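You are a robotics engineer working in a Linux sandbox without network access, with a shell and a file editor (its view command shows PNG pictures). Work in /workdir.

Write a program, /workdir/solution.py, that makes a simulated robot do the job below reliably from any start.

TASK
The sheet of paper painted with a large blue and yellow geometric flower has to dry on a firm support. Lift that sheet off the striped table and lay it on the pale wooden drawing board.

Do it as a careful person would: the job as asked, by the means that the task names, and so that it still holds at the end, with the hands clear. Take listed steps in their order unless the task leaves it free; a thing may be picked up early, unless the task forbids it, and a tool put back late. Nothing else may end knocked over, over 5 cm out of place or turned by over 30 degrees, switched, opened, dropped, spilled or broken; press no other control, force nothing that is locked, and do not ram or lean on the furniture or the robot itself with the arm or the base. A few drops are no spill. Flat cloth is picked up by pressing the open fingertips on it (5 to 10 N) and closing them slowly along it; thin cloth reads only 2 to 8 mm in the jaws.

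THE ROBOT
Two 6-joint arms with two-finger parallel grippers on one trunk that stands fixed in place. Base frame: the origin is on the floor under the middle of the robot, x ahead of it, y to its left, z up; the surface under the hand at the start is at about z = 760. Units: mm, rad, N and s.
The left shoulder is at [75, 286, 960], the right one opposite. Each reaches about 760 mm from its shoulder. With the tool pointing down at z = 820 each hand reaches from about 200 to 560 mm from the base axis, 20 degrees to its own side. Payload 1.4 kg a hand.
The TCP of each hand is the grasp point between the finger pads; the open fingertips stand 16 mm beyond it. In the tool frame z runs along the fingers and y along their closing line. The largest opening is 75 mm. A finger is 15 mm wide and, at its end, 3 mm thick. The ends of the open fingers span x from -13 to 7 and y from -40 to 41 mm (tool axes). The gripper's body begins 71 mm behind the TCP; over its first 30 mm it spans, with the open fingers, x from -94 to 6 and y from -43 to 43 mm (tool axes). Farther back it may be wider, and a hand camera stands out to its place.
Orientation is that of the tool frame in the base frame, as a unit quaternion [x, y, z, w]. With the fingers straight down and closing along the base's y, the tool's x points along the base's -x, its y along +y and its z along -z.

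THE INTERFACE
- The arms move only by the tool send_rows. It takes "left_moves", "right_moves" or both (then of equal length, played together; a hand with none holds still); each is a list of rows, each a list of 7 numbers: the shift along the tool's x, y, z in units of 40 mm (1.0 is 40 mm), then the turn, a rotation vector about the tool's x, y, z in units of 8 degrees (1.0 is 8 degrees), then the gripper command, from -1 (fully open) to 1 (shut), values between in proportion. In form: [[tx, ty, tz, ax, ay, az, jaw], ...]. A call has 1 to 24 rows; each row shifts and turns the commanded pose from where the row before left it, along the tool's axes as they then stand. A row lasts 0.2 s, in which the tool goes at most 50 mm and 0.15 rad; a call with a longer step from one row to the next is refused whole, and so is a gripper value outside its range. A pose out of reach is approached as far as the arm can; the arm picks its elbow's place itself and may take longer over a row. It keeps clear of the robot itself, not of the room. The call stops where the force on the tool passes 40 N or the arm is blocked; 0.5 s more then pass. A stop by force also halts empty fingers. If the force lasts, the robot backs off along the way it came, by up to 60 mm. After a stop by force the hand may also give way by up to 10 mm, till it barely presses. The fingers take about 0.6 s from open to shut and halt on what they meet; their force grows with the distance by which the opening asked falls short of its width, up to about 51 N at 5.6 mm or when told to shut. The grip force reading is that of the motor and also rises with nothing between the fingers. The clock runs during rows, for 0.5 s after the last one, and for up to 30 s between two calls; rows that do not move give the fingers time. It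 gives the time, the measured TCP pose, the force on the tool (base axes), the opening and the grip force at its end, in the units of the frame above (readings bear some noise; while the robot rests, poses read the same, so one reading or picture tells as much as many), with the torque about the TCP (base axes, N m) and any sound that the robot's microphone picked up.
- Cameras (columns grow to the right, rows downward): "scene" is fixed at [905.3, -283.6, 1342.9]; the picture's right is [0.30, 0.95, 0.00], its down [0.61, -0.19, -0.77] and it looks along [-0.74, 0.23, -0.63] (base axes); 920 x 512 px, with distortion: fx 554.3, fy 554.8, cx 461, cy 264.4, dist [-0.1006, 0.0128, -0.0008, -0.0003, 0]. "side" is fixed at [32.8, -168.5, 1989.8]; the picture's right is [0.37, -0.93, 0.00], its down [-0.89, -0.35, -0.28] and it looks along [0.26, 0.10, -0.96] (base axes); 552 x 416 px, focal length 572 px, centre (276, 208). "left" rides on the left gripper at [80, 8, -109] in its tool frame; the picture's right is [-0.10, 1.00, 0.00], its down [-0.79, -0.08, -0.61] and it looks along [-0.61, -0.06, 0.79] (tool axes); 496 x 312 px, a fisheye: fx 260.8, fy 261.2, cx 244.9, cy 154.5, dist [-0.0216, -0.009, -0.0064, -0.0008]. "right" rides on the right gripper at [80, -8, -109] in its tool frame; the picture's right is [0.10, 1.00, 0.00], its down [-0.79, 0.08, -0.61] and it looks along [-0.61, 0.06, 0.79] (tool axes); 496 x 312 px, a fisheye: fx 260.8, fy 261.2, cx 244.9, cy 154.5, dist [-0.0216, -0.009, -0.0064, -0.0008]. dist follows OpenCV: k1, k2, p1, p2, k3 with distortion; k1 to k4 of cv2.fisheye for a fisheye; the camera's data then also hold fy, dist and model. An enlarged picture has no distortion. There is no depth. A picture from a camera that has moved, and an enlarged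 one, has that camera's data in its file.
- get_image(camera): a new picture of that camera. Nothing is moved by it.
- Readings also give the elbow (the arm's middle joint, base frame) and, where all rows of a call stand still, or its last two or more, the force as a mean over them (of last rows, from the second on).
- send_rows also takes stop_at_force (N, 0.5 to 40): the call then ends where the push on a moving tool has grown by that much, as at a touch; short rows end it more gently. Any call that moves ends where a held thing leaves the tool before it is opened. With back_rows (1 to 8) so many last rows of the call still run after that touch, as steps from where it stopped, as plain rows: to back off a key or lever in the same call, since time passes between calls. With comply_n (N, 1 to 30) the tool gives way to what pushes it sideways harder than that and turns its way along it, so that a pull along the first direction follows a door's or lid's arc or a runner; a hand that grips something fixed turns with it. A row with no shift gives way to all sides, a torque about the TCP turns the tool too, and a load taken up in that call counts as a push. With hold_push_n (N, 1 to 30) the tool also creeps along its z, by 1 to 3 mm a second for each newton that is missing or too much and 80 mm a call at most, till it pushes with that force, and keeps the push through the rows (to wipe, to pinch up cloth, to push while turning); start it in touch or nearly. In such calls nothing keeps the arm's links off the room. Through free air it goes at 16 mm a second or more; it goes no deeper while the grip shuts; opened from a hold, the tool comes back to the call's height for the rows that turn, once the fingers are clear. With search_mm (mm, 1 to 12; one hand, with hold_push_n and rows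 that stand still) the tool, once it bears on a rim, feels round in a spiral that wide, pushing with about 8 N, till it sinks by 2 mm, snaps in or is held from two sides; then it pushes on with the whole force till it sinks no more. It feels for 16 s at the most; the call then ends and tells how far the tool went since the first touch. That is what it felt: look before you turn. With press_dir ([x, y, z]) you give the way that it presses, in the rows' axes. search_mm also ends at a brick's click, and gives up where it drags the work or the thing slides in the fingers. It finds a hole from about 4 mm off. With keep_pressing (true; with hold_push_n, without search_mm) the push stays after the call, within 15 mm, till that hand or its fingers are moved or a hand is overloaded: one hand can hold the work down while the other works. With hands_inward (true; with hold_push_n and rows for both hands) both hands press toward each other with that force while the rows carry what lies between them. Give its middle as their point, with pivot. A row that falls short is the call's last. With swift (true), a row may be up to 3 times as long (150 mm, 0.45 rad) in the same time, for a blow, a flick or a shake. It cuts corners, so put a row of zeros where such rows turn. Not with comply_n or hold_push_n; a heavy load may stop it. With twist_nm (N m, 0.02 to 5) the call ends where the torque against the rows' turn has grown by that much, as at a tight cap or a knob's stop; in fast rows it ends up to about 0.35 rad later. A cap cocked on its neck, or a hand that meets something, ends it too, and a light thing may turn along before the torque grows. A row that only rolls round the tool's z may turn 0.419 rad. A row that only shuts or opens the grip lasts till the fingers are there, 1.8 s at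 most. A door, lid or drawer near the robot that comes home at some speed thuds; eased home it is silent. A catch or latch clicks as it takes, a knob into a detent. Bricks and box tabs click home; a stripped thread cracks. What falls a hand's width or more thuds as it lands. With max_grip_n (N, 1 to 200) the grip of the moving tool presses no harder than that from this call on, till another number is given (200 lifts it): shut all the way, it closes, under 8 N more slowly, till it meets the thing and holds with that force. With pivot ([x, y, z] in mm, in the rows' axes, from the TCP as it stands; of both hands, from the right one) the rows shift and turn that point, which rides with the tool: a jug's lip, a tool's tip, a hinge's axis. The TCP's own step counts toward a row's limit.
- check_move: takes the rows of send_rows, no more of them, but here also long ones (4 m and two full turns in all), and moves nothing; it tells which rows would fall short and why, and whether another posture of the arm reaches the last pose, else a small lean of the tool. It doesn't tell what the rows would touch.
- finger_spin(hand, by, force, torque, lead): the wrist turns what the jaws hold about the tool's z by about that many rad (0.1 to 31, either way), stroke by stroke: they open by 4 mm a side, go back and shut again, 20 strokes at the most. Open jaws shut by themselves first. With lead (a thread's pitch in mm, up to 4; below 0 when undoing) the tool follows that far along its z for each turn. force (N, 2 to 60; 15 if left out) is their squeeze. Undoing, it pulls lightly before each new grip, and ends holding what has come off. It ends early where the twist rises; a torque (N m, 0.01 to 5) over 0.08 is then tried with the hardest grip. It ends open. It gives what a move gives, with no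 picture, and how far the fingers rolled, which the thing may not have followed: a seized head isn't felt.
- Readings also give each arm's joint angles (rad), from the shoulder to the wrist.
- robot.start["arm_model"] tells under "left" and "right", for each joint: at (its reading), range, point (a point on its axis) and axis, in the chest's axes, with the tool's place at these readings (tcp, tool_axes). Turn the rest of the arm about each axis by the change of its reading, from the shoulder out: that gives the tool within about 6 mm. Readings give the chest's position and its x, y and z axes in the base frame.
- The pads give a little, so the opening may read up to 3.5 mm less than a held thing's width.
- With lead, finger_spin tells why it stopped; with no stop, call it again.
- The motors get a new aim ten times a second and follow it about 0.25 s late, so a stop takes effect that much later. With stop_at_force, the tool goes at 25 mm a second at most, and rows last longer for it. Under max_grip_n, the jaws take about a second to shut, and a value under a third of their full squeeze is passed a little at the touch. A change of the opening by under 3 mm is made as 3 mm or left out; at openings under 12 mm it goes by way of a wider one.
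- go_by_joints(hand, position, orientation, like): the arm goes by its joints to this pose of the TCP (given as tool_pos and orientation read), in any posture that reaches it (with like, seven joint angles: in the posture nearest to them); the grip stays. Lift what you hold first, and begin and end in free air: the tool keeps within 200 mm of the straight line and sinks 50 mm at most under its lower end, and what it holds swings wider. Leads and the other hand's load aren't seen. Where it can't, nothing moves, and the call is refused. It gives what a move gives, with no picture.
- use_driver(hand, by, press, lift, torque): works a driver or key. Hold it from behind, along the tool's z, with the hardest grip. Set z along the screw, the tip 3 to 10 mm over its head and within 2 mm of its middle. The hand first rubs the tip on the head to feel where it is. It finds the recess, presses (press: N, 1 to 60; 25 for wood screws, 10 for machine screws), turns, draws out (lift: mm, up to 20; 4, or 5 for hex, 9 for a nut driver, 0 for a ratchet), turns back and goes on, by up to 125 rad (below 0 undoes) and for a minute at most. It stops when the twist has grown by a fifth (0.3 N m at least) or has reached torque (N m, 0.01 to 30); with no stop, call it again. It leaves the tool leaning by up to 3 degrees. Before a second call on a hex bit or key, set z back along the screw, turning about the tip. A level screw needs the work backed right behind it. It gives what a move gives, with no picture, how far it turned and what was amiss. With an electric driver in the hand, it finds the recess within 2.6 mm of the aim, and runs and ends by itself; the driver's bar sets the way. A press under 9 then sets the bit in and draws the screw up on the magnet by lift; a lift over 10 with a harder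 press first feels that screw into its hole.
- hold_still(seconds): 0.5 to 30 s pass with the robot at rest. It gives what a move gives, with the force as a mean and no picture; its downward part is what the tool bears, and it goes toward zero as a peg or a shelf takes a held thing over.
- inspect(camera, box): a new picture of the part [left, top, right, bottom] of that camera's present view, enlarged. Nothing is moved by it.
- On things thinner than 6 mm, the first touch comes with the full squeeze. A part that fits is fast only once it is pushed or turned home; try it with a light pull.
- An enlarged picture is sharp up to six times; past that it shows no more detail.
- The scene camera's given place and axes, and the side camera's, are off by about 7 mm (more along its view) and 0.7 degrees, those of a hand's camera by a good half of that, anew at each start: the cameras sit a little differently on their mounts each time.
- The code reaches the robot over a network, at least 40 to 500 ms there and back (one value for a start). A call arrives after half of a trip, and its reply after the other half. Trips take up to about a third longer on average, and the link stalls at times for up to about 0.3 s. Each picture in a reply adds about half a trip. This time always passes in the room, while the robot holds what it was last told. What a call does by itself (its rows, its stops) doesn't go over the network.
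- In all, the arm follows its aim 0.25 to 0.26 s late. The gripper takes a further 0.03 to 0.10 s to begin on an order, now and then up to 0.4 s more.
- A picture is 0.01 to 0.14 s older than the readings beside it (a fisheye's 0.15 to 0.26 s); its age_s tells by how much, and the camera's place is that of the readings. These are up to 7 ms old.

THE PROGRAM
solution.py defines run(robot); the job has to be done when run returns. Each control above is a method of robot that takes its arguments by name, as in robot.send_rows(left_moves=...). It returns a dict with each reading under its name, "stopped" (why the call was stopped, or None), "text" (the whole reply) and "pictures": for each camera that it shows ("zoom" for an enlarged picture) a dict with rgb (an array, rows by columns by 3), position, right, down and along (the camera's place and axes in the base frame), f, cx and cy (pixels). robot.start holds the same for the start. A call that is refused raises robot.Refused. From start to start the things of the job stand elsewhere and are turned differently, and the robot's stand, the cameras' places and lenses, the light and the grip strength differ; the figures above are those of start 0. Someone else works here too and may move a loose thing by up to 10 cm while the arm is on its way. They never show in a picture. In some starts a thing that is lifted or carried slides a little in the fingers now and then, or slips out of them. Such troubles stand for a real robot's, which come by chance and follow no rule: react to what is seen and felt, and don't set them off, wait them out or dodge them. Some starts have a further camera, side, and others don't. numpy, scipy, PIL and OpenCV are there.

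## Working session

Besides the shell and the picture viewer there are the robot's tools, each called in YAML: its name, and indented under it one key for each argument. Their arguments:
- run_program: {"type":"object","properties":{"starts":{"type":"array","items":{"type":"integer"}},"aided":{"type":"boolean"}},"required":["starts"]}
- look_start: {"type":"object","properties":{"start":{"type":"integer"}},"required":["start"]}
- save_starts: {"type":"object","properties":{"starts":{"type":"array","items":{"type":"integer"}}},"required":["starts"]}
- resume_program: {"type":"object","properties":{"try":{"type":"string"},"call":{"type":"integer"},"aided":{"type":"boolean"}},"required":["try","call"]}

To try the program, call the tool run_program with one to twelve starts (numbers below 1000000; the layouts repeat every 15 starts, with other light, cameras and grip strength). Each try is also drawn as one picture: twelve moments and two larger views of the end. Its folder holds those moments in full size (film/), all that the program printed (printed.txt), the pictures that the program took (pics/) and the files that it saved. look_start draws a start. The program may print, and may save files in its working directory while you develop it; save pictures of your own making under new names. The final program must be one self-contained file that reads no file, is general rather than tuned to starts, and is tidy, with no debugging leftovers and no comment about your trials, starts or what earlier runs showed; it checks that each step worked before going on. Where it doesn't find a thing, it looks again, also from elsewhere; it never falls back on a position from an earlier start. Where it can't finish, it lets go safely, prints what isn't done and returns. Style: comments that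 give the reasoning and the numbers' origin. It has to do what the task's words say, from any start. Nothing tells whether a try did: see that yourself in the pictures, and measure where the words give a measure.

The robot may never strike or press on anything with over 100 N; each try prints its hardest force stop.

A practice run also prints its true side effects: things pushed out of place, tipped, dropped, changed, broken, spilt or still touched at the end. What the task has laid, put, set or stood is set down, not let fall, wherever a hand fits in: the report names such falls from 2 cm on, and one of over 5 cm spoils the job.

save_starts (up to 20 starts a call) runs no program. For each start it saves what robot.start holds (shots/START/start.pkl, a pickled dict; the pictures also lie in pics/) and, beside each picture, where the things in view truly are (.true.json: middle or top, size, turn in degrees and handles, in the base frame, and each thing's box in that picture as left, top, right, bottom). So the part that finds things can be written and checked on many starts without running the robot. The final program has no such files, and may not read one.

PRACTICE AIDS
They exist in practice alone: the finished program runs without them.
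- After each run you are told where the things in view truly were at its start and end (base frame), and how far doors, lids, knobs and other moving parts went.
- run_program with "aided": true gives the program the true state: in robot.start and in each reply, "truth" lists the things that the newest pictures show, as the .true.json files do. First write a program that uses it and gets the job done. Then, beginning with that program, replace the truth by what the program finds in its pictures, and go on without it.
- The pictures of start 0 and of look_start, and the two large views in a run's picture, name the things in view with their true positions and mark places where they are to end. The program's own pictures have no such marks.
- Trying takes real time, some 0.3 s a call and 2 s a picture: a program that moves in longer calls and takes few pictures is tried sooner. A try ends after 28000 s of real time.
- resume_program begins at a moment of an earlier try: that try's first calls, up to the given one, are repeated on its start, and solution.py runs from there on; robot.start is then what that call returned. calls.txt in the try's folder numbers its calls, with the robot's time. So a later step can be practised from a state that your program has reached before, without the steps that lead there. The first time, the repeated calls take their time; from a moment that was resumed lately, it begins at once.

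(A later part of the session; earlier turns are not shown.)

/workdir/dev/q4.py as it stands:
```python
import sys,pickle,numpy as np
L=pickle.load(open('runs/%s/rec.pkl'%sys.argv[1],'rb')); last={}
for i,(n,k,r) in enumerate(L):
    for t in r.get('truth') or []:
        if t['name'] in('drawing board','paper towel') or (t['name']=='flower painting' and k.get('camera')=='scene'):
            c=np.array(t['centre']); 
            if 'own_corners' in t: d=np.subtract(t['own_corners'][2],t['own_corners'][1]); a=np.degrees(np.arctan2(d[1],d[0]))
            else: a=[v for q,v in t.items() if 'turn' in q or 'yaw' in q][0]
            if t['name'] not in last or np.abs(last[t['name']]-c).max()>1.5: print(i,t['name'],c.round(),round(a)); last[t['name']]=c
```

run_program:
  starts: [201,103,4,14]
  aided: true

```text
start 201: the program ran to its end; ended at 124 s after 100 calls; force stops 0; side effects: none; picture: runs/032_start201/film.png
truly, at the start (base frame, mm): flower painting middle [593.0, -70.0, 761.0], its own corners [[514.0, 12.0, 762.0], [525.0, -157.0, 763.0], [670.0, -150.0, 762.0], [664.0, 15.0, 762.0]], 0% lying open; drawing board middle [338.0, 184.0, 763.0], turned 4.0 degrees; paper towel middle [520.0, -245.0, 760.0], its own corners [[467.0, -164.0, 761.0], [440.0, -301.0, 760.0], [573.0, -327.0, 760.0], [599.0, -189.0, 761.0]], 0% lying open; mixing flap middle [540.0, -315.0, 772.0], turned to 180.0 degrees (shut 0.0, open 180.0); bronze pan middle [611.0, -225.0, 767.0], turned -90.0 degrees; copper pan middle [611.0, -241.0, 767.0], turned -90.0 degrees; deep gold pan middle [611.0, -257.0, 767.0], turned -90.0 degrees; pearl pink pan middle [611.0, -273.0, 767.0], turned -90.0 degrees; olive pan middle [633.0, -225.0, 767.0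], turned -90.0 degrees; pan tray middle [647.0, -315.0, 768.0], turned -90.0 degrees
truly, at the end (base frame, mm): flower painting middle [326.0, 181.0, 767.0], its own corners [[233.0, 115.0, 768.0], [402.0, 102.0, 769.0], [416.0, 246.0, 768.0], [252.0, 264.0, 768.0]], 0% lying open; drawing board middle [338.0, 184.0, 763.0], turned 4.0 degrees; paper towel middle [520.0, -245.0, 760.0], its own corners [[467.0, -164.0, 761.0], [440.0, -301.0, 760.0], [573.0, -327.0, 760.0], [599.0, -189.0, 761.0]], 0% lying open; mixing flap middle [540.0, -315.0, 772.0], turned to 180.0 degrees (shut 0.0, open 180.0); blank sheet middle [525.0, 490.0, 760.0], its own corners [[445.0, 567.0, 761.0], [456.0, 402.0, 761.0], [606.0, 413.0, 761.0], [594.0, 577.0, 761.0]], 0% lying open; bronze pan middle [611.0, -225.0, 767.0], turned -90.0 degrees; copper pan middle [611.0, -241.0, 767.0], turned -90.0 degrees; deep gold pan middle [611.0, -257.0, 767.0], turned -90.0 degrees; pearl pink pan middle [611.0, -273.0, 767.0], turned -90.0 degrees; pale gold pan middle [611.0, -289.0, 767.0], turned -90.0 degrees; bright gold pan middle [611.0, -305.0, 767.0], turned -90.0 degrees; silver pan middle [610.0, -321.0, 767.0], turned -90.0 degrees; olive pan middle [633.0, -225.0, 767.0], turned -90.0 degrees; pearl blue pan middle [610.0, -337.0, 767.0], turned -90.0 degrees; sap green pan middle [633.0, -241.0, 767.0], turned -90.0 degrees; forest green pan middle [633.0, -257.0, 767.0], turned -90.0 degrees
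truly, parts that move: mixing flap turns from 0 (shut) to 180 (open) degrees: 180 at the start, 180 to 180 on the way, 180 at the end
The fault: lift 338
The pick: heading 47 pull 8 leans 20 45
Starting over: the painting is not in the jaws
The pick: heading 51 pull 24 leans 20 45
The painting lies on the drawing board.

start 103: the program ran to its end; ended at 61 s after 52 calls; force stops 0; side effects: none; picture: runs/032_start103/film.png
truly, at the start (base frame, mm): flower painting middle [543.0, -70.0, 761.0], its own corners [[464.0, 12.0, 762.0], [475.0, -156.0, 763.0], [620.0, -150.0, 762.0], [614.0, 15.0, 762.0]], 0% lying open; drawing board middle [291.0, 32.0, 763.0], turned 96.0 degrees; paper towel middle [470.0, -245.0, 760.0], its own corners [[417.0, -164.0, 761.0], [390.0, -301.0, 760.0], [523.0, -327.0, 760.0], [549.0, -189.0, 761.0]], 0% lying open; mixing flap middle [490.0, -315.0, 772.0], turned to 180.0 degrees (shut 0.0, open 180.0); bronze pan middle [561.0, -225.0, 767.0], turned -90.0 degrees; copper pan middle [561.0, -241.0, 767.0], turned -90.0 degrees; deep gold pan middle [561.0, -257.0, 767.0], turned -90.0 degrees; pearl pink pan middle [561.0, -273.0, 767.0], turned -90.0 degrees; olive pan middle [583.0, -225.0, 767.0], turned -90.0 degrees; pale gold pan middle [561.0, -289.0, 767.0], turned -90.0 degrees; sap green pan middle [583.0, -241.0, 767.0], turned -90.0 degrees; forest green pan middle [583.0, -257.0, 767.0], turned -90.0 degrees; bright gold pan middle [561.0, -305.0, 767.0], turned -90.0 degrees; indigo pan middle [583.0, -273.0, 767.0], turned -90.0 degrees; silver pan middle [560.0, -321.0, 767.0], turned -90.0 degrees; viridian pan middle [583.0, -289.0, 767.0], turned -90.0 degrees
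truly, at the end (base frame, mm): flower painting middle [291.0, 45.0, 767.0], its own corners [[204.0, -28.0, 768.0], [373.0, -29.0, 769.0], [377.0, 116.0, 768.0], [212.0, 122.0, 768.0]], 0% lying open; drawing board middle [291.0, 32.0, 763.0], turned 96.0 degrees; paper towel middle [470.0, -245.0, 760.0], its own corners [[417.0, -164.0, 761.0], [390.0, -301.0, 760.0], [523.0, -327.0, 760.0], [549.0, -189.0, 761.0]], 0% lying open; mixing flap middle [490.0, -315.0, 772.0], turned to 180.0 degrees (shut 0.0, open 180.0); blank sheet middle [475.0, 490.0, 760.0], its own corners [[395.0, 567.0, 761.0], [406.0, 402.0, 761.0], [556.0, 413.0, 761.0], [544.0, 577.0, 761.0]], 0% lying open; bronze pan middle [561.0, -225.0, 767.0], turned -90.0 degrees; copper pan middle [561.0, -241.0, 767.0], turned -90.0 degrees; deep gold pan middle [561.0, -257.0, 767.0], turned -90.0 degrees; pearl pink pan middle [561.0, -273.0, 767.0], turned -90.0 degrees; pale gold pan middle [561.0, -289.0, 767.0], turned -90.0 degrees; bright gold pan middle [561.0, -305.0, 767.0], turned -90.0 degrees; silver pan middle [560.0, -321.0, 767.0], turned -90.0 degrees; olive pan middle [583.0, -225.0, 767.0], turned -90.0 degrees; sap green pan middle [583.0, -241.0, 767.0], turned -90.0 degrees; forest green pan middle [583.0, -257.0, 767.0], turned -90.0 degrees; pearl blue pan middle [560.0, -337.0, 767.0], turned -90.0 degrees
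truly, parts that move: mixing flap turns from 0 (shut) to 180 (open) degrees: 180 at the start, 180 to 180 on the way, 180 at the end
The fault: board 291
The pick: heading 47 pull 8 leans 20 45
Starting over: the painting is not in the jaws
The painting lies on the drawing board.

start 4: the program ran to its end; ended at 99 s after 74 calls; force stops 0; side effects: none; picture: runs/032_start4/film.png
truly, at the start (base frame, mm): flower painting middle [643.0, -70.0, 761.0], its own corners [[564.0, 12.0, 762.0], [575.0, -157.0, 763.0], [720.0, -150.0, 762.0], [714.0, 15.0, 762.0]], 0% lying open; drawing board middle [375.0, 212.0, 763.0], turned 90.0 degrees; brush drawer middle [396.0, 290.0, 648.0], slid to 0.0 (shut 0.0, open 300.0); blank sheet middle [575.0, 490.0, 760.0], its own corners [[495.0, 567.0, 761.0], [506.0, 402.0, 761.0], [656.0, 413.0, 761.0], [644.0, 577.0, 761.0]], 0% lying open; paper towel middle [570.0, -245.0, 760.0], its own corners [[517.0, -164.0, 761.0], [490.0, -301.0, 760.0], [623.0, -327.0, 760.0], [649.0, -189.0, 761.0]], 0% lying open; kneaded eraser middle [764.0, 108.0, 766.0]; mixing flap middle [590.0, -315.0, 772.0], turned to 180.0 degrees (shut 0.0, open 180.0)
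truly, at the end (base frame, mm): flower painting middle [385.0, 214.0, 767.0], its own corners [[287.0, 156.0, 768.0], [454.0, 128.0, 769.0], [480.0, 271.0, 768.0], [318.0, 302.0, 768.0]], 0% lying open; drawing board middle [375.0, 212.0, 763.0], turned 90.0 degrees; paper towel middle [570.0, -245.0, 760.0], its own corners [[517.0, -164.0, 761.0], [490.0, -301.0, 760.0], [623.0, -327.0, 760.0], [649.0, -189.0, 761.0]], 0% lying open; brush drawer middle [396.0, 290.0, 648.0], slid to 0.0 (shut 0.0, open 300.0); mixing flap middle [590.0, -315.0, 772.0], turned to 180.0 degrees (shut 0.0, open 180.0); blank sheet middle [575.0, 490.0, 760.0], its own corners [[495.0, 567.0, 761.0], [506.0, 402.0, 761.0], [656.0, 413.0, 761.0], [644.0, 577.0, 761.0]], 0% lying open; bronze pan middle [661.0, -225.0, 767.0], turned -90.0 degrees; copper pan middle [661.0, -241.0, 767.0], turned -90.0 degrees; deep gold pan middle [661.0, -257.0, 767.0], turned -90.0 degrees; pearl pink pan middle [661.0, -273.0, 767.0], turned -90.0 degrees; pale gold pan middle [661.0, -289.0, 767.0], turned -90.0 degrees; bright gold pan middle [661.0, -305.0, 767.0], turned -90.0 degrees; silver pan middle [660.0, -321.0, 767.0], turned -90.0 degrees; pearl blue pan middle [660.0, -337.0, 767.0], turned -90.0 degrees; olive pan middle [683.0, -225.0, 767.0], turned -90.0 degrees; sap green pan middle [683.0, -241.0, 767.0], turned -90.0 degrees
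truly, parts that move: brush drawer slides from 0 (shut) to 300 (open) mm: 0 at the start, 0 to 0 on the way, 0 at the end; mixing flap turns from 0 (shut) to 180 (open) degrees: 180 at the start, 180 to 180 on the way, 180 at the end
The fault: off 375
The pick: heading 47 pull 8 leans 20 60
The slide [386.1  66.9 766. ] [-20.1 136.    0. ]
The painting lies on the drawing board.

start 14: the program ran to its end; ended at 253 s after 190 calls; force stops 0; side effects: none; picture: runs/032_start14/film.png
truly, at the start (base frame, mm): flower painting middle [593.0, -20.0, 761.0], its own corners [[514.0, 62.0, 762.0], [525.0, -106.0, 763.0], [670.0, -100.0, 762.0], [664.0, 65.0, 762.0]], 0% lying open; drawing board middle [337.0, 221.0, 763.0], turned 84.0 degrees; paper towel middle [520.0, -195.0, 760.0], its own corners [[467.0, -114.0, 761.0], [440.0, -251.0, 760.0], [573.0, -277.0, 760.0], [599.0, -139.0, 761.0]], 0% lying open; mixing flap middle [540.0, -265.0, 772.0], turned to 180.0 degrees (shut 0.0, open 180.0); bronze pan middle [611.0, -175.0, 767.0], turned -90.0 degrees; copper pan middle [611.0, -191.0, 767.0], turned -90.0 degrees; deep gold pan middle [611.0, -207.0, 767.0], turned -90.0 degrees; pearl pink pan middle [611.0, -223.0, 767.0], turned -90.0 degrees; olive pan middle [633.0, -175.0, 767.0], turned -90.0 degrees; pale gold pan middle [611.0, -239.0, 767.0], turned -90.0 degrees; sap green pan middle [633.0, -191.0, 767.0], turned -90.0 degrees; forest green pan middle [633.0, -207.0, 767.0], turned -90.0 degrees; bright gold pan middle [611.0, -255.0, 767.0], turned -90.0 degrees; indigo pan middle [633.0, -223.0, 767.0], turned -90.0 degrees; silver pan middle [611.0, -271.0, 767.0], turned -90.0 degrees; viridian pan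 middle [633.0, -239.0, 767.0], turned -90.0 degrees
truly, at the end (base frame, mm): flower painting middle [328.0, 222.0, 767.0], its own corners [[226.0, 172.0, 768.0], [390.0, 131.0, 769.0], [427.0, 271.0, 768.0], [268.0, 316.0, 768.0]], 0% lying open; drawing board middle [337.0, 221.0, 763.0], turned 84.0 degrees; paper towel middle [520.0, -195.0, 760.0], its own corners [[467.0, -114.0, 761.0], [440.0, -251.0, 760.0], [573.0, -277.0, 760.0], [599.0, -139.0, 761.0]], 0% lying open; mixing flap middle [540.0, -265.0, 772.0], turned to 180.0 degrees (shut 0.0, open 180.0); blank sheet middle [525.0, 540.0, 760.0], its own corners [[444.0, 617.0, 761.0], [456.0, 452.0, 761.0], [606.0, 463.0, 761.0], [594.0, 628.0, 761.0]], 0% lying open; pearl pink pan middle [611.0, -223.0, 767.0], turned -90.0 degrees; deep gold pan middle [611.0, -207.0, 767.0], turned -90.0 degrees; pale gold pan middle [611.0, -239.0, 767.0], turned -90.0 degrees; copper pan middle [611.0, -191.0, 767.0], turned -90.0 degrees; bright gold pan middle [611.0, -255.0, 767.0], turned -90.0 degrees; bronze pan middle [611.0, -175.0, 767.0], turned -90.0 degrees; silver pan middle [611.0, -271.0, 767.0], turned -90.0 degrees; pearl blue pan middle [610.0, -287.0, 767.0], turned -90.0 degrees; mixing dish middle [495.0, -460.0, 767.0], turned -87.0 degrees; pearl green pan middle [610.0, -303.0, 767.0], turned -90.0 degrees; forest green pan middle [633.0, -207.0, 767.0], turned -90.0 degrees
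truly, parts that move: mixing flap turns from 0 (shut) to 180 (open) degrees: 180 at the start, 180 to 180 on the way, 180 at the end
The fault: half 337
The pick: heading 47 pull 8 leans 20 45
Starting over: the painting is not in the jaws
The slide [493.  102.8 760. ] [15.  0.  0.]
The slide [509.6 101.8 760. ] [15.  0.  0.]
The slide [524.1 106.3 760. ] [15.  0.  0.]
The slide [530.8 107.  760. ] [15.  0.  0.]
The slide [545.9 108.3 760. ] [15.  0.  0.]
The slide [557.1 107.9 760. ] [ 30. -45.   0.]
The pick: heading 65 pull 0 leans 28 45
The painting lies on the drawing board.
```

```bash
cd /workdir; grep -E '^(Stock|The|Start|Not|With)' runs/032_start14/log.txt; python3 dev/q4.py 032_start14; sed -n '/def ways_to_room/,/def slide/p' src/d_job.py
```

```text
The fault: half 337
Stock [593. -19. 761.] [340. 217. 766.] -224.0
The pick: heading 47 pull 8 leans 20 45
Starting over: the painting is not in the jaws
Stock [493. 103. 761.] [338. 220. 766.] -137.0
The slide [493.  102.8 760. ] [15.  0.  0.]
Stock [510. 102. 761.] [338. 220. 766.] -152.0
The slide [509.6 101.8 760. ] [15.  0.  0.]
Stock [524. 106. 761.] [339. 220. 766.] -165.0
The slide [524.1 106.3 760. ] [15.  0.  0.]
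Stock [531. 107. 761.] [338. 219. 766.] -171.0
The slide [530.8 107.  760. ] [15.  0.  0.]
Stock [546. 108. 761.] [341. 217. 766.] -184.0
The slide [545.9 108.3 760. ] [15.  0.  0.]
Stock [557. 108. 761.] [341. 216. 766.] -194.0
The slide [557.1 107.9 760. ] [ 30. -45.   0.]
Stock [583.  55. 761.] [341. 217. 766.] -224.0
The pick: heading 65 pull 0 leans 28 45
Stock [330. 220. 767.] [341. 216. 766.] 30.0
The painting lies on the drawing board.
0 drawing board [337. 221. 763.] 84
0 paper towel [ 520. -195.  760.] -11
2 flower painting [593. -20. 761.] 2
46 flower painting [474. 101. 766.] 26
65 flower painting [490. 101. 765.] 24
78 flower painting [506. 103. 764.] 23
91 flower painting [520. 103. 763.] 22
105 flower painting [539. 106. 762.] 22
119 flower painting [554. 105. 761.] 21
134 flower painting [580.  58. 761.] 20
175 flower painting [562.  20. 866.] 10
179 flower painting [330. 207. 862.] 65
187 flower painting [328. 222. 767.] 75
    def ways_to_room(self, sheet, slide_cost):
        """Ways to get room for taking a corner, the best first, as (corner, heading, shift, pull).

        A short pull away from the corner is part of picking up. Any other shift takes a slide
        of its own, which counts as slide_cost and has None for its pull.
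        """
        points = sheet.middle + grid([-240, 241] * 2, 4.0, 0)
        blocked = points[~self.bare_table(sheet, points)]

        def cost(way):
            corner, heading, shift, pull = way
            length = np.linalg.norm(shift)
            # The fingertip needs bare table around the corner, and the camera wood to see it against.
            near = np.linalg.norm(blocked - corner - shift, axis=1) < 30
            # The sheet is stiff: what it runs into is shoved aside, or turns it. Never pressed
            # quite at its middle, it also strays by a tenth of the way.
            hits = sum((sheet.shifted(shift * part).margin(blocked) > -3 - length * part / 10).sum()
                       for part in (0.5, 1))
            hits += (sheet.shifted(shift - level(heading) * FEED).margin(blocked[~near]) > -1).sum()
            # That circle holds 177 points; five hits are as bad as all of it blocked.
            return (near.sum() / 177 + hits / 5 + length / 200 + abs(heading - EASY_HEADING) / 200
                    + (slide_cost if pull is None else 0))

        ways = []
        for wish in (EASY_HEADING - 30, EASY_HEADING + 60):
            corner, heading = self.corner_of(sheet, wish)
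            ways += [(corner, heading, level(heading) * pull, pull) for pull in (0, 8, 16, 24)]
            ways += [(corner, heading, shift, None) for shift in grid([-90, 91] * 2, 15.0, 0).reshape(-1, 3)
                     if shift.any()]
        return sorted(ways, key=cost)

    def slide(self, spot, shift):
```

View /workdir/runs/032_start14/film.png

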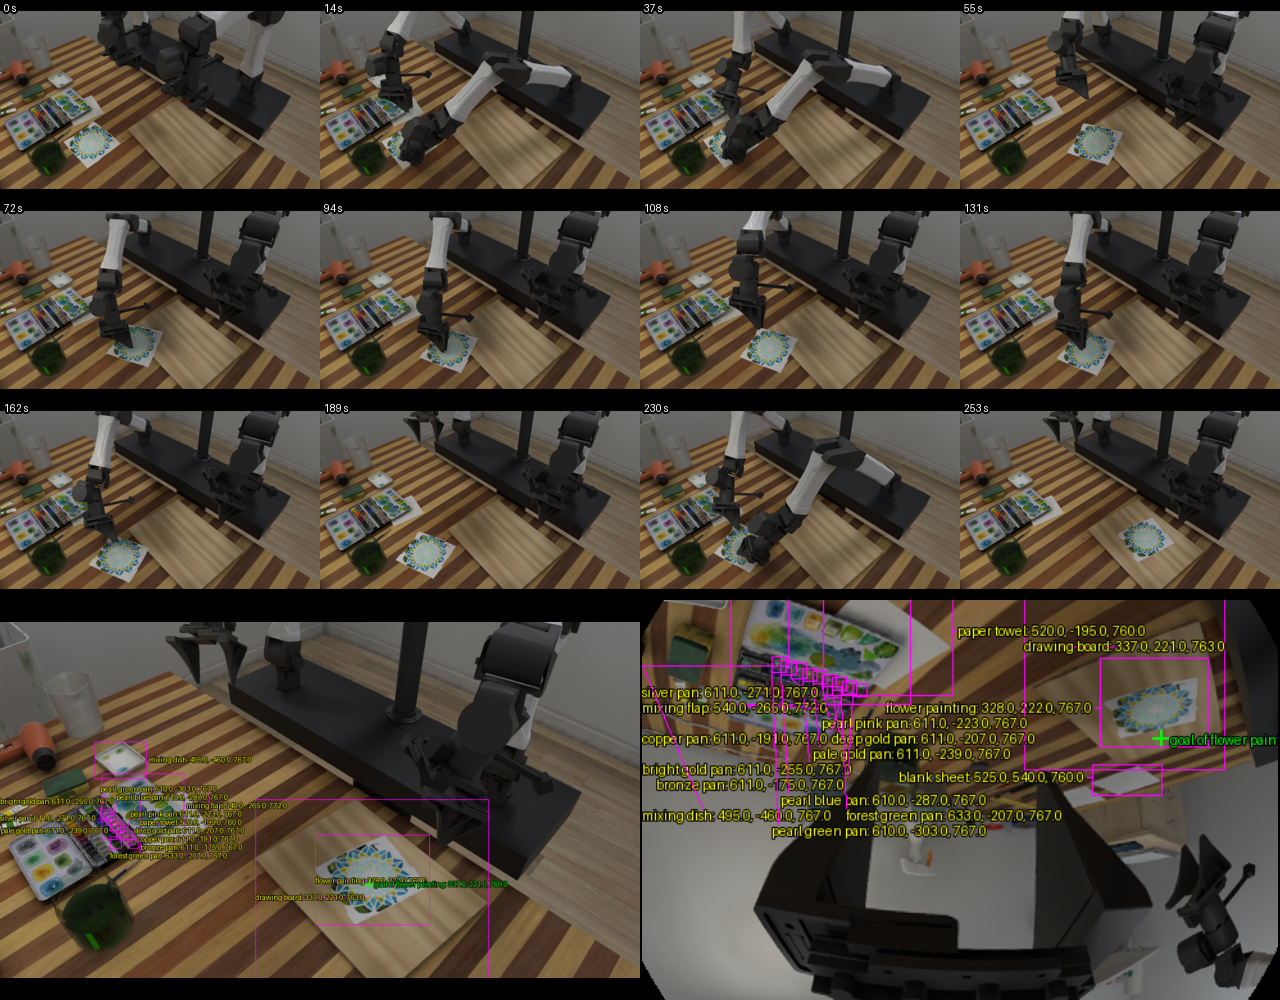

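```bash
cd /workdir; ls; ls dev src; wc -l src/*; cat dev/build.sh; cat src/a_head.py
```

```text
__pycache__
dev
pics
runs
shots
solution.py
src
start0
dev:
build.sh
cam.py
corners.pkl
e1.py
e10.py
e11.py
e2.py
e3.py
e4.py
e5.py
e6.py
e7.py
e8.py
e9.py
faults.py
faults2.py
fitk.py
fitk2.py
harness.py
k1.py
k10.py
k11.py
k2.py
k3.py
k4.py
k5.py
k6.py
k7.py
k8.py
k9.py
lg.sh
lib0.py
lib1.py
lib2.py
m.jpg
mkres.py
mont.py
ov0.jpg
ov1.jpg
ov2.jpg
ov3.jpg
q1.py
q2.py
q3.py
q4.py
q5.py
r2.py
reg.py
replay.py
replay2.py
res.py
rings.pkl
sc.py
sq.py
src_v20
src_v22
src_v24
src_v29
src_v31
summ.py
t1.py
t10.py
t11.py
t12.py
t13.py
t14.py
t15.py
t2.py
t3.py
t4.py
t5.py
t6.py
t7.py
t8.py
t9.py
v1.py

src:
a_head.py
b_vision.py
c_arms.py
d_job.py
   43 src/a_head.py
  290 src/b_vision.py
  200 src/c_arms.py
  389 src/d_job.py
  922 total
#!/bin/bash
# build.sh [final | run call]
cd /workdir
cat src/a_head.py src/b_vision.py src/c_arms.py src/d_job.py > solution.py
if [ "$1" != final ]; then
  cat dev/harness.py >> solution.py
  if [ -n "$1" ]; then echo "REPLAY = ('/workdir/runs/$1/rec.pkl', $2)" >> solution.py; else echo "REPLAY = None" >> solution.py; fi
fi
python3 -m py_compile solution.py
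import cv2
import numpy as np
from scipy.optimize import least_squares
from scipy.spatial.transform import Rotation

# Lengths are in mm and forces in N; angles are in degrees unless marked rad.
TABLE_Z = 760.0                      # the surface under the hands, as given
BOARD_Z = TABLE_Z + 6.0              # the drawing board is 6 mm plywood
SHEET_SIZE = (148.0, 166.0)          # both sizes measured in rectified pictures
BOARD_SIZE = (360.0, 270.0)
WORK_AREA = (130.0, 820.0, -400.0, 500.0)   # x, x, y, y: the table within reach
UP = np.array([0.0, 0.0, 1.0])


class Trouble(Exception):
    """A step did not work; the text says which."""


def rot(vector):
    return Rotation.from_rotvec(np.asarray(vector, float)).as_matrix()


def rotvec(matrix):
    return Rotation.from_matrix(matrix).as_rotvec()


def level(heading):
    """The horizontal unit vector with this heading."""
    return np.array([np.cos(np.radians(heading)), np.sin(np.radians(heading)), 0.0])


def heading_of(vector):
    return np.degrees(np.arctan2(vector[1], vector[0]))


def flat(vector):
    return np.array([vector[0], vector[1], 0.0])


def wrap(angle, period=360.0):
    return (angle + period / 2) % period - period / 2
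```

```bash
cd /workdir; cat src/b_vision.py
```

```text
# ---------------------------------------------------------------- seeing

def camera_axes(picture):
    return Rotation.from_matrix([picture["right"], picture["down"], picture["along"]]).as_matrix()


class View:
    """One picture: its camera's geometry, and what kind of surface each pixel shows."""

    def __init__(self, picture, arm=None, tint=None):
        self.lens = picture
        self.on_hand = arm is not None
        self.origin, self.axes = arm.camera() if arm else (np.array(picture["position"]), camera_axes(picture))
        self.rgb = cv2.GaussianBlur(picture["rgb"].astype(np.float32), (0, 0), 0.8) + 3

        # Ratios of colours do not change in shadow. Counted from the table's own
        # log(blue / red), which takes out the camera's colour cast, the board lies
        # at about 0.3, white paper at 0.75 and the blue petals at 1 or more.
        red, green, blue = np.moveaxis(self.rgb, 2, 0)
        bluish, greenish = np.log(blue / red), np.log(green / red)
        spots = grid(WORK_AREA, 10.0, TABLE_Z)
        seen = self.sample(np.dstack([bluish, red]), spots).reshape(-1, 2)
        wood = seen[seen[:, 0] < -0.3]
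        if len(wood) < 50:
            wood = np.array([[-0.75, 100.0]])    # the table under white light
        self.tint = np.percentile(wood[:, 0], 25) if tint is None else tint
        brightness = np.median(wood[:, 1])
        blueness = bluish - self.tint
        # In all wood, log(green / red) is at most a third of log(blue / red);
        # yellow and green paint lie 0.3 above that line.
        paint = greenish - bluish / 3 > 0.2
        lit = blue > 0.7 * brightness            # the grey robot stays under 0.55
        is_wood = (blueness < 0.52) & ~paint
        is_board = is_wood & (blueness > 0.19) & (red > 0.7 * brightness)
        self.blueness = (blueness * lit).astype(np.float32)
        self.wood = is_wood.astype(np.float32)
        self.board = is_board.astype(np.float32)
        self.table = (is_wood & (blueness <= 0.19)).astype(np.float32)
        self.paper = (((blueness >= 0.52) & lit) | paint).astype(np.float32)
        self.bright = (red > 0.45 * brightness).astype(np.float32)      # not the fingers, not the water jar

    def pixels(self, points, error=None):
        """Where points of the room lie in the picture (OpenCV's lens models)."""
        origin, axes = self.origin, self.axes
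        if error is not None:
            origin, axes = origin + error[:3], axes @ rot(error[3:]).T
        x, y, z = np.moveaxis((points - origin) @ axes.T, -1, 0)
        k = self.lens.get("dist")
        if self.lens.get("model") == "fisheye":
            radius = np.hypot(x, y) + 1e-9
            angle = np.arctan2(radius, z)
            scale = angle * np.polyval([*k[::-1], 1], angle ** 2) / radius
            u, v, valid = x * scale, y * scale, angle < 1.1
        else:
            u, v = x / np.maximum(z, 1), y / np.maximum(z, 1)
            r2 = u * u + v * v
            valid = (z > 1) & (r2 < 1.5)
            if k is not None:
                scale = np.polyval([k[4], k[1], k[0], 1], r2)
                u, v = (u * scale + 2 * k[2] * u * v + k[3] * (r2 + 2 * u * u),
                        v * scale + 2 * k[3] * u * v + k[2] * (r2 + 2 * v * v))
        f = self.lens["f"]
        found = np.stack([self.lens["cx"] + f * u, self.lens["cy"] + self.lens.get("fy", f) * v], -1)
        return np.where(valid[..., None], found, -1e4)

    def sample(self, layer, points, error=None):
        """A layer's values at a 2-D array of points; 0 where they are out of view."""
        return cv2.remap(layer, self.pixels(points, error).astype(np.float32), None, cv2.INTER_LINEAR)


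def grid(area, step, z):
    x, y = np.meshgrid(np.arange(area[0], area[1], step), np.arange(area[2], area[3], step), indexing="ij")
    return np.dstack([x, y, np.full(x.shape, z)])


class Rectangle:
    """A flat thing as found: middle, heading of its first side, and how sure these are."""

    def __init__(self, size, middle, heading):
        self.size, self.middle, self.heading = size, np.array(middle, float), heading
        self.covariance = None           # of x, y and heading
        self.error = None                # the shift and turn that the camera seems to be off by
        self.support = 0.0               # edge points that bear it out, less the fit's misfit

    def sides(self):
        return level(self.heading) * self.size[0] / 2, level(self.heading + 90) * self.size[1] / 2

    def corners(self):
        a, b = self.sides()
        return self.middle + np.array([a + b, -a + b, -a - b, a - b])

    def margin(self, points):
        """How far each point lies inside the outline; negative outside."""
        return np.minimum(*(self.size[i] / 2 - np.abs((points - self.middle) @ level(self.heading + 90 * i))
                            for i in (0, 1)))

    def shifted(self, shift):
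        return Rectangle(self.size, self.middle + shift, self.heading)

    def onto(self, other):
        """The turn about the vertical that lays this outline along another finding of the same thing."""
        return rot(UP * np.radians(wrap(other.heading - self.heading, 180)))


def best_rectangle(evidence, spots, size, step):
    """The rectangle that covers the most evidence, and the mean evidence under it."""
    reach = int(np.hypot(*size) / 2 / step) + 1
    offsets = grid([-reach, reach + 1] * 2, 1, 0) * step
    best, most = None, -np.inf
    for heading in range(0, 180, 5):
        kernel = ((np.abs(offsets @ level(heading)) < size[0] / 2)
                  & (np.abs(offsets @ level(heading + 90)) < size[1] / 2)).astype(np.float32)
        cover = cv2.filter2D(evidence, -1, kernel / kernel.sum(), borderType=cv2.BORDER_CONSTANT)
        index = np.unravel_index(cover.argmax(), cover.shape)
        if cover[index] > most:
            best, most = Rectangle(size, spots[index], heading), cover[index]
    return best, most


def fit_outline(view, rough, inside, outside):
    """Fits a rectangle of known size to the edges in one picture.

    The camera's own error is fitted along with it, held to its stated size: 7 mm
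    and 0.7 degrees for a fixed camera, about 10 mm and 3.5 degrees on a hand. So a
    hand's picture also tells how high and how tilted that hand truly is.
    """
    shift, turn = (10.0, np.radians(3.5)) if view.on_hand else (7.0, np.radians(0.7))
    spread = np.array([200.0, 200.0, 45.0] + [shift] * 3 + [turn] * 3)
    first = np.array([*rough.middle[:2], rough.heading, 0, 0, 0, 0, 0, 0], float)
    along = np.linspace(0.06, 0.94, 20)[:, None]
    step = max(rough.size) / 200         # about the size of a pixel on the thing

    def outline(x):
        shape = Rectangle(rough.size, [x[0], x[1], rough.middle[2]], x[2])
        corners = shape.corners()
        points = np.vstack([corners[i - 1] + along * (corners[i] - corners[i - 1]) for i in range(4)])
        return shape, points, np.repeat([level(x[2] + 90 * i) for i in range(4)], len(along), 0)

    x = first.copy()
    # Steps searched to either side of the outline, and how far off an edge point still counts in full.
    for reach, slack in ((60, 24), (40, 12), (22, 6), (14, 3), (12, 3)):
        _, points, outward = outline(x)
        lines = points[:, None] + outward[:, None] * step * np.arange(-reach, reach + 1)[:, None]
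        within, beyond = (cv2.blur(view.sample(layer, lines, x[3:]), (7, 1)) for layer in (inside, outside))
        edge = within[:, :-8] * beyond[:, 8:]
        found = edge.max(1) > 0.55
        if found.sum() < 15:
            return None
        hits = lines[np.arange(len(lines)), edge.argmax(1) + 4][found]
        rays = (hits - view.origin - x[3:6]) @ rot(x[6:])

        def misfit(x):
            _, points, outward = outline(x)
            origin, turned = view.origin + x[3:6], rays @ rot(x[6:]).T
            hits = origin + turned * ((rough.middle[2] - origin[2]) / turned[:, 2])[:, None]
            off = ((hits - points[found]) * outward[found]).sum(1) / step
            off = np.sign(off) * np.sqrt(np.log1p((off / slack) ** 2)) * slack / 3
            return np.concatenate([off, (x - first) / spread])

        result = least_squares(misfit, x, x_scale=spread)
        x = result.x
    agree = np.zeros(len(found), bool)
    agree[found] = np.abs(result.fun[:found.sum()]) < 1
    per_side = agree.reshape(4, -1).sum(1)
    if min(per_side[0] + per_side[2], per_side[1] + per_side[3]) < 6 or agree.sum() < 0.7 * found.sum():
        return None
    shape = outline(x)[0]
    shape.covariance = np.linalg.inv(result.jac.T @ result.jac)[:3, :3]
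    shape.error, shape.support = x[3:], agree.sum() - result.cost
    return shape


def find_board(view):
    spots = grid(WORK_AREA, 5.0, BOARD_Z)
    rough, cover = best_rectangle(view.sample(view.board - view.table, spots), spots, BOARD_SIZE, 5.0)
    fit = fit_outline(view, rough, view.board, view.table) if cover > 0.25 else None
    return [fit] if fit else []


def find_sheet(view, z):
    """The painting is the one thing with a ring of blue petals, 45 to 72 mm from its middle.

    It is so nearly square that one camera can confuse its long and short sides,
    so this gives a fit for each way round.
    """
    step = 3.0
    spots = grid(WORK_AREA, step, z)
    offsets = grid([-28, 29] * 2, 1, 0) * step
    radius = np.linalg.norm(offsets, axis=2)
    sector = (np.arctan2(offsets[..., 1], offsets[..., 0]) % (2 * np.pi) // (np.pi / 6)).astype(int)
    blueness = view.sample(view.blueness, spots)
    disc = (radius < 30) / np.sum(radius < 30)
    middle, squared = cv2.filter2D(blueness, -1, disc), cv2.filter2D(blueness ** 2, -1, disc)
    ring = np.zeros(blueness.shape)
    for i in range(12):                  # even from afar, each twelfth has a spot 0.16 bluer than the middle
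        bluest = cv2.dilate(blueness, np.uint8((radius > 45) & (radius < 72) & (sector == i)))
        ring += np.interp(bluest - middle, [0.08, 0.16], [0, 1 / 12])
    # The middle is pale and even: it scatters by 0.03, the paint box's blots by 0.1 or more.
    ring *= (middle > 0.55) & (squared - middle ** 2 < 0.08 ** 2)
    row, column = np.unravel_index(ring.argmax(), ring.shape)
    if ring[row, column] < 0.7:          # parts of the paint box reach 0.6
        return []
    near = spots[max(row - 40, 0):row + 41, max(column - 40, 0):column + 41]
    rough, _ = best_rectangle(view.sample(view.paper - view.wood, near), near, SHEET_SIZE, step)
    turned = Rectangle(SHEET_SIZE, rough.middle, rough.heading + 90)
    return list(filter(None, (fit_outline(view, shape, view.paper, view.wood) for shape in (rough, turned))))


def agreeing(fits, expected=None):
    """Of several cameras' fits, the set that agrees and is borne out by the most edge points.

    A heading known from before counts as 20 points, the length of one side.
    """
    def like(one):
        return {camera: fit for camera, found in fits.items() for fit in found
                if np.linalg.norm(fit.middle - one.middle) < 60 and abs(wrap(fit.heading - one.heading, 180)) < 15}

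    def support(group):
        as_before = expected is not None and all(abs(wrap(fit.heading - expected, 180)) < 20 for fit in group.values())
        return sum(fit.support for fit in group.values()) + 20 * as_before

    return max((like(one) for found in fits.values() for one in found), key=support, default={})


def combine(fits):
    """The mean of several fits, each weighted by its certainty."""
    first = fits[0]
    weight, total = np.zeros((3, 3)), np.zeros(3)
    for fit in fits:
        offset = np.array([*(fit.middle - first.middle)[:2], wrap(fit.heading - first.heading, 180)])
        weight += np.linalg.inv(fit.covariance)
        total += np.linalg.solve(fit.covariance, offset)
    x, y, turn = np.linalg.solve(weight, total)
    return Rectangle(first.size, first.middle + [x, y, 0], first.heading + turn)


def match_outline(view, layer, origin, plane, outline, reach, step=0.25):
    """Slides an open outline over a plane to where a layer is high just inside it and low just outside.

    Gives the shift and the contrast reached there.
    """
    outline = np.array(outline, float)
    low, high = outline.min(0) - 3, outline.max(0) + 3
    inside, band = np.zeros((2, *np.round((high - low) / step).astype(int)), np.uint8)
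    line = [np.round((outline - low) / step).astype(np.int32)[:, ::-1]]
    cv2.fillPoly(inside, line, 1)
    cv2.polylines(band, line, False, 1, int(4 / step))
    within, beyond = band * inside, band * (1 - inside)
    kernel = (within / within.sum() - beyond / beyond.sum()).astype(np.float32)
    area = (low[0] - reach, high[0] + reach, low[1] - reach, high[1] + reach)
    values = view.sample(layer, origin + grid(area, step, 0)[..., :2] @ plane)
    contrast = cv2.matchTemplate(values, kernel, cv2.TM_CCORR)
    index = np.unravel_index(contrast.argmax(), contrast.shape)
    return (np.array(index) * step - reach) @ plane, contrast[index]


# The lower finger as the hand's camera sees it, drawn on the finger's near face
# (tool x = 6.5): mm from the pad along y, and from the finger's end along z.
FINGER_OUTLINE = np.array([(-12, -38), (-7.1, -26), (-2.6, 0), (0, 0), (2, -11), (3.9, -28), (4.7, -38)])


def finger_face(arm):
    position, axes = arm.pose()
    return position + axes @ [6.5, -arm.opening / 2, 16], axes.T[1:]


def find_finger(view, arm):
    """How far the dark finger appears from where it is, which is the error of the camera's mount."""
    red = np.log(view.rgb[..., 0])
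    darker = np.tanh((cv2.GaussianBlur(red, (0, 0), 12) - red) / 0.08)
    shift, contrast = match_outline(view, darker, *finger_face(arm), FINGER_OUTLINE, 14)
    return shift if contrast > 0.6 else None


def find_corner(view, arm, near, heading, reach):
    """The point where two edges of the sheet meet, looked for in the level plane through near."""
    paper = 1 - 2 * view.wood
    origin, plane = finger_face(arm)
    cv2.fillPoly(paper, [view.pixels(origin + FINGER_OUTLINE @ plane).astype(np.int32)], 0)
    planes = (np.array([level(heading + turn - 45), level(heading + turn + 45)]) for turn in range(-12, 19, 6))
    shift, contrast = max((match_outline(view, paper, near, plane, [(22, 0), (0, 0), (0, 22)], reach)
                           for plane in planes), key=lambda match: match[1])
    if contrast < 1.1:                   # the frayed corner reaches about 1.45, a single straight edge under 1
        return None
    # A corner may be worn lopsided; what counts is the middle of its first few millimetres.
    offsets = grid((2.5, 5, -9, 9.1), 0.25, 0)[..., :2]
    covered = view.sample(paper, near + shift + offsets @ [level(heading), level(heading + 90)]) > 0
    return near + shift + level(heading + 90) * (offsets[covered, 1].mean() if covered.any() else 0)
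```

```bash
cd /workdir; cat src/c_arms.py
```

```text
# ---------------------------------------------------------------- moving

# The joints are springs with friction. Both sets of figures were measured by
# comparing commanded and read joint angles, in free air and pressing on the table.
JOINT_STIFFNESS = np.array([80, 80, 80, 10, 10, 10]) * 1000.0     # N mm per rad
JOINT_FRICTION = np.array([6, 12, 10, 10, 8, 6]) / 1000.0         # rad of lag
ROW_TIME, ROW_SHIFT, ROW_TURN = 0.2, 40.0, 0.13                   # s; within 50 mm and 0.15 rad


class Arm:
    """One arm, used with its hand on its side, so that one finger lies under the other."""

    def __init__(self, rig, side, roll):
        self.rig, self.side, self.roll = rig, side, roll
        model = rig.state["arm_model"][side]
        chest = np.array(rig.state["chest position"])
        to_base = np.array(rig.state["chest axes"])
        limits = np.array(model["range"])
        self.free = limits[:, 1] > limits[:, 0]
        self.limits = limits[self.free]
        self.first_angles = np.array(model["at"])[self.free]
        self.pivots = chest + np.array(model["point"])[self.free] @ to_base
        self.hinges = np.array(model["axis"])[self.free] @ to_base
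        self.first_position = chest + model["tcp"] @ to_base
        self.first_axes = Rotation.from_matrix((model["tool_axes"] @ to_base).T).as_matrix()
        self.aim = self.reading()        # rows count from the commanded pose, so it is kept track of
        self.opening = 75.0
        self.shift, self.tilt = np.zeros(3), np.eye(3)    # what the readings have been found to be off by
        picture = rig.state["pictures"][side]
        position, axes = self.aim
        self.camera_at = (picture["position"] - position) @ axes      # both in tool axes
        self.camera_axes = camera_axes(picture) @ axes

    def reading(self):
        state = self.rig.state
        return (np.array(state[self.side + "_tool_pos"], float),
                Rotation.from_quat(state[self.side + "_orientation"]).as_matrix())

    def pose(self):
        position, axes = self.reading()
        return position + self.shift, self.tilt @ axes

    def camera(self):
        position, axes = self.pose()
        return position + axes @ self.camera_at, self.camera_axes @ axes.T

    def correct(self, view, fit, sheet):
        """Corrects the readings so that the fit in this hand's picture falls on the sheet as known.

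        The readings are up to 6 degrees off. The fit itself gives the height and the tilt;
        its place and heading, set against the sheet's, give the rest.
        """
        turn, swing = rot(fit.error[3:]), fit.onto(sheet)
        position = view.origin + fit.error[:3] + turn @ (self.pose()[0] - view.origin)
        self.shift = sheet.middle + swing @ (position - fit.middle) - self.reading()[0]
        self.tilt = swing @ turn @ self.tilt

    def forget_correction(self):
        self.shift, self.tilt = np.zeros(3), np.eye(3)

    def lever(self, opening):
        """The lower finger's lowest edge, in tool axes: the finger is 3 mm thick and ends at z = 16."""
        return np.array([1.5, -np.sign(self.roll) * (opening / 2 + 3), 16.0])

    def tip(self):
        position, axes = self.pose()
        return position + axes @ self.lever(self.opening)

    def posture(self, heading, lean, skew=0.0):
        """Fingers leaning from the vertical to point along heading, then skewed in the plane of the pads."""
        turns = Rotation.from_euler("ZYZ", [heading, 180 - lean, self.roll], degrees=True)
        return turns.as_matrix() @ rot([0, -np.radians(skew), 0])

    def forward(self, angles):
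        """The tool's position, axes and Jacobian at these joint angles."""
        turn, shift, pivots, hinges = np.eye(3), np.zeros(3), [], []
        for pivot, hinge, change in zip(self.pivots, self.hinges, angles - self.first_angles):
            pivots.append(turn @ pivot + shift)
            hinges.append(turn @ hinge)
            turn = turn @ rot(hinge * change)
            shift = pivots[-1] - turn @ pivot
        position = turn @ self.first_position + shift
        return position, turn @ self.first_axes, np.hstack([np.cross(hinges, position - pivots), hinges]).T

    def inverse(self, position, axes):
        """Joint angles for a pose, near the present ones; None where it is out of reach."""
        angles = np.array(self.rig.state[self.side + "_joint angles"])[self.free]
        weight = np.array([1, 1, 1, 200, 200, 200.0])    # a radian counts as the hand's length
        for _ in range(80):
            at, turned, jacobian = self.forward(angles)
            miss = weight * np.concatenate([position - at, rotvec(axes @ turned.T)])
            if np.linalg.norm(miss) < 0.02:
                return angles
            jacobian = weight[:, None] * jacobian
            step = np.linalg.solve(jacobian.T @ jacobian + 25 * np.eye(6), jacobian.T @ miss)
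            angles = np.clip(angles + step / max(1, np.abs(step).max() / 0.3), *self.limits.T)
        return None

    def angles_for(self, tip, axes, opening):
        return self.inverse(tip - axes @ self.lever(opening) - self.shift, self.tilt.T @ axes)

    def reaches(self, opening, axes, tips, elbow=0.6):
        """Whether the fingertip gets to all these tips with 0.15 rad to spare in each joint and the elbow so bent."""
        for tip in tips:
            angles = self.angles_for(tip, axes, opening)
            if angles is None or np.abs(angles[:, None] - self.limits).min() < 0.15 or angles[2] < elbow:
                return False
        return True

    def lean_for(self, opening, heading, leans, tips):
        """The steepest of these leans that reaches all tips with ease, else the flattest, which reaches farthest.

        None where even that leaves the elbow under 0.45 rad: so straight an arm cannot give way, and jams.
        """
        for lean in leans:
            if self.reaches(opening, self.posture(heading, lean), tips, 0.45 if lean == leans[-1] else 0.7):
                return lean
        return None

    def goal(self, tip, axes, opening=None, push=np.zeros(3)):
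        """The command that brings the lower fingertip to rest at tip, bearing there with the force push.

        Each joint is sent past its angle by its friction and by what the load will bend it.
        """
        opening = self.opening if opening is None else opening
        now, then = self.inverse(*self.reading()), self.angles_for(tip, axes, opening)
        if now is None or then is None:
            raise Trouble(f"the {self.side} hand cannot reach {np.round(tip)}")
        torque = self.forward(then)[2].T @ np.concatenate([push, np.cross(axes @ self.lever(opening), push)])
        sent = then + JOINT_FRICTION * np.clip((then - now) / 0.004, -1, 1) + torque / JOINT_STIFFNESS
        return (self, *self.forward(sent)[:2], opening)

    def width(self):
        return self.rig.state[self.side + "_grip_width"]

    def grip(self, opening):
        """The command that moves the fingers alone."""
        return (self, *self.aim, opening)

    def rows(self, position, axes, opening, count):
        turn = rotvec(self.aim[1].T @ axes) / count
        rows = []
        for i in range(count):
            shift = (position - self.aim[0]) @ self.aim[1] @ rot(turn * i) / count
            jaws = np.clip(self.opening + (opening - self.opening) * (i + 1) / count, 0, 75)
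            rows.append([float(x) for x in (*shift / 40, *turn / np.radians(8), 1 - 2 * jaws / 75)])
        return rows


class Rig:
    """The robot: its two arms, its cameras and its latest readings."""

    def __init__(self, robot):
        self.robot, self.state = robot, robot.start
        # Rolled this way, the hands' cameras stand out on the side where the two hands face each other.
        self.arms = {"right": Arm(self, "right", 90), "left": Arm(self, "left", -90)}
        # Each camera's colour cast is taken from its first picture, which shows much of the table.
        self.tints = {camera: View(picture, self.arms.get(camera)).tint
                      for camera, picture in robot.start["pictures"].items()}

    def look(self, camera, box=None):
        if box is None:
            picture = self.robot.get_image(camera=camera)["pictures"][camera]
        else:
            picture = self.robot.inspect(camera=camera, box=box)["pictures"]["zoom"]
        return View(picture, self.arms.get(camera), self.tints[camera])

    def move(self, *goals, seconds=ROW_TIME):
        """Takes the hands straight to their goals, together, in no less than this time."""
        count = round(seconds / ROW_TIME)
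        for arm, position, axes, _ in goals:
            count = max(count, np.linalg.norm(position - arm.aim[0]) / ROW_SHIFT,
                        np.linalg.norm(rotvec(arm.aim[1].T @ axes)) / ROW_TURN)
        count = int(np.ceil(count))
        rows = {goal[0].side + "_moves": goal[0].rows(*goal[1:], count) for goal in goals}
        for arm, position, axes, opening in goals:
            arm.aim, arm.opening = (position, axes), opening
        for first in range(0, count, 24):
            self.state = self.robot.send_rows(**{name: part[first:first + 24] for name, part in rows.items()})
            if self.state["stopped"]:
                for arm in self.arms.values():
                    arm.aim = arm.reading()              # a stop makes the measured pose the commanded one
                    if arm.opening > 0:                  # and halts empty fingers where they are
                        arm.opening = arm.width()
                raise Trouble(self.state["stopped"])

    def touch_down(self, arm, spot, axes):
        """Lowers a fingertip, 6 mm at a time, until it bears on the surface at spot.

        The force reading is mostly friction. But in free air the tip follows within 2 or 3 mm,
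        so a reading 4.5 mm above the goal means contact, and tells the surface's height.
        """
        for depth in range(6, 37, 6):
            self.move(arm.goal(spot - UP * depth, axes), seconds=1.0)
            if arm.tip()[2] > spot[2] - depth + 4.5:
                arm.shift[2] += spot[2] - arm.tip()[2]
                return
        raise Trouble(f"the {arm.side} fingertip meets no surface")
```

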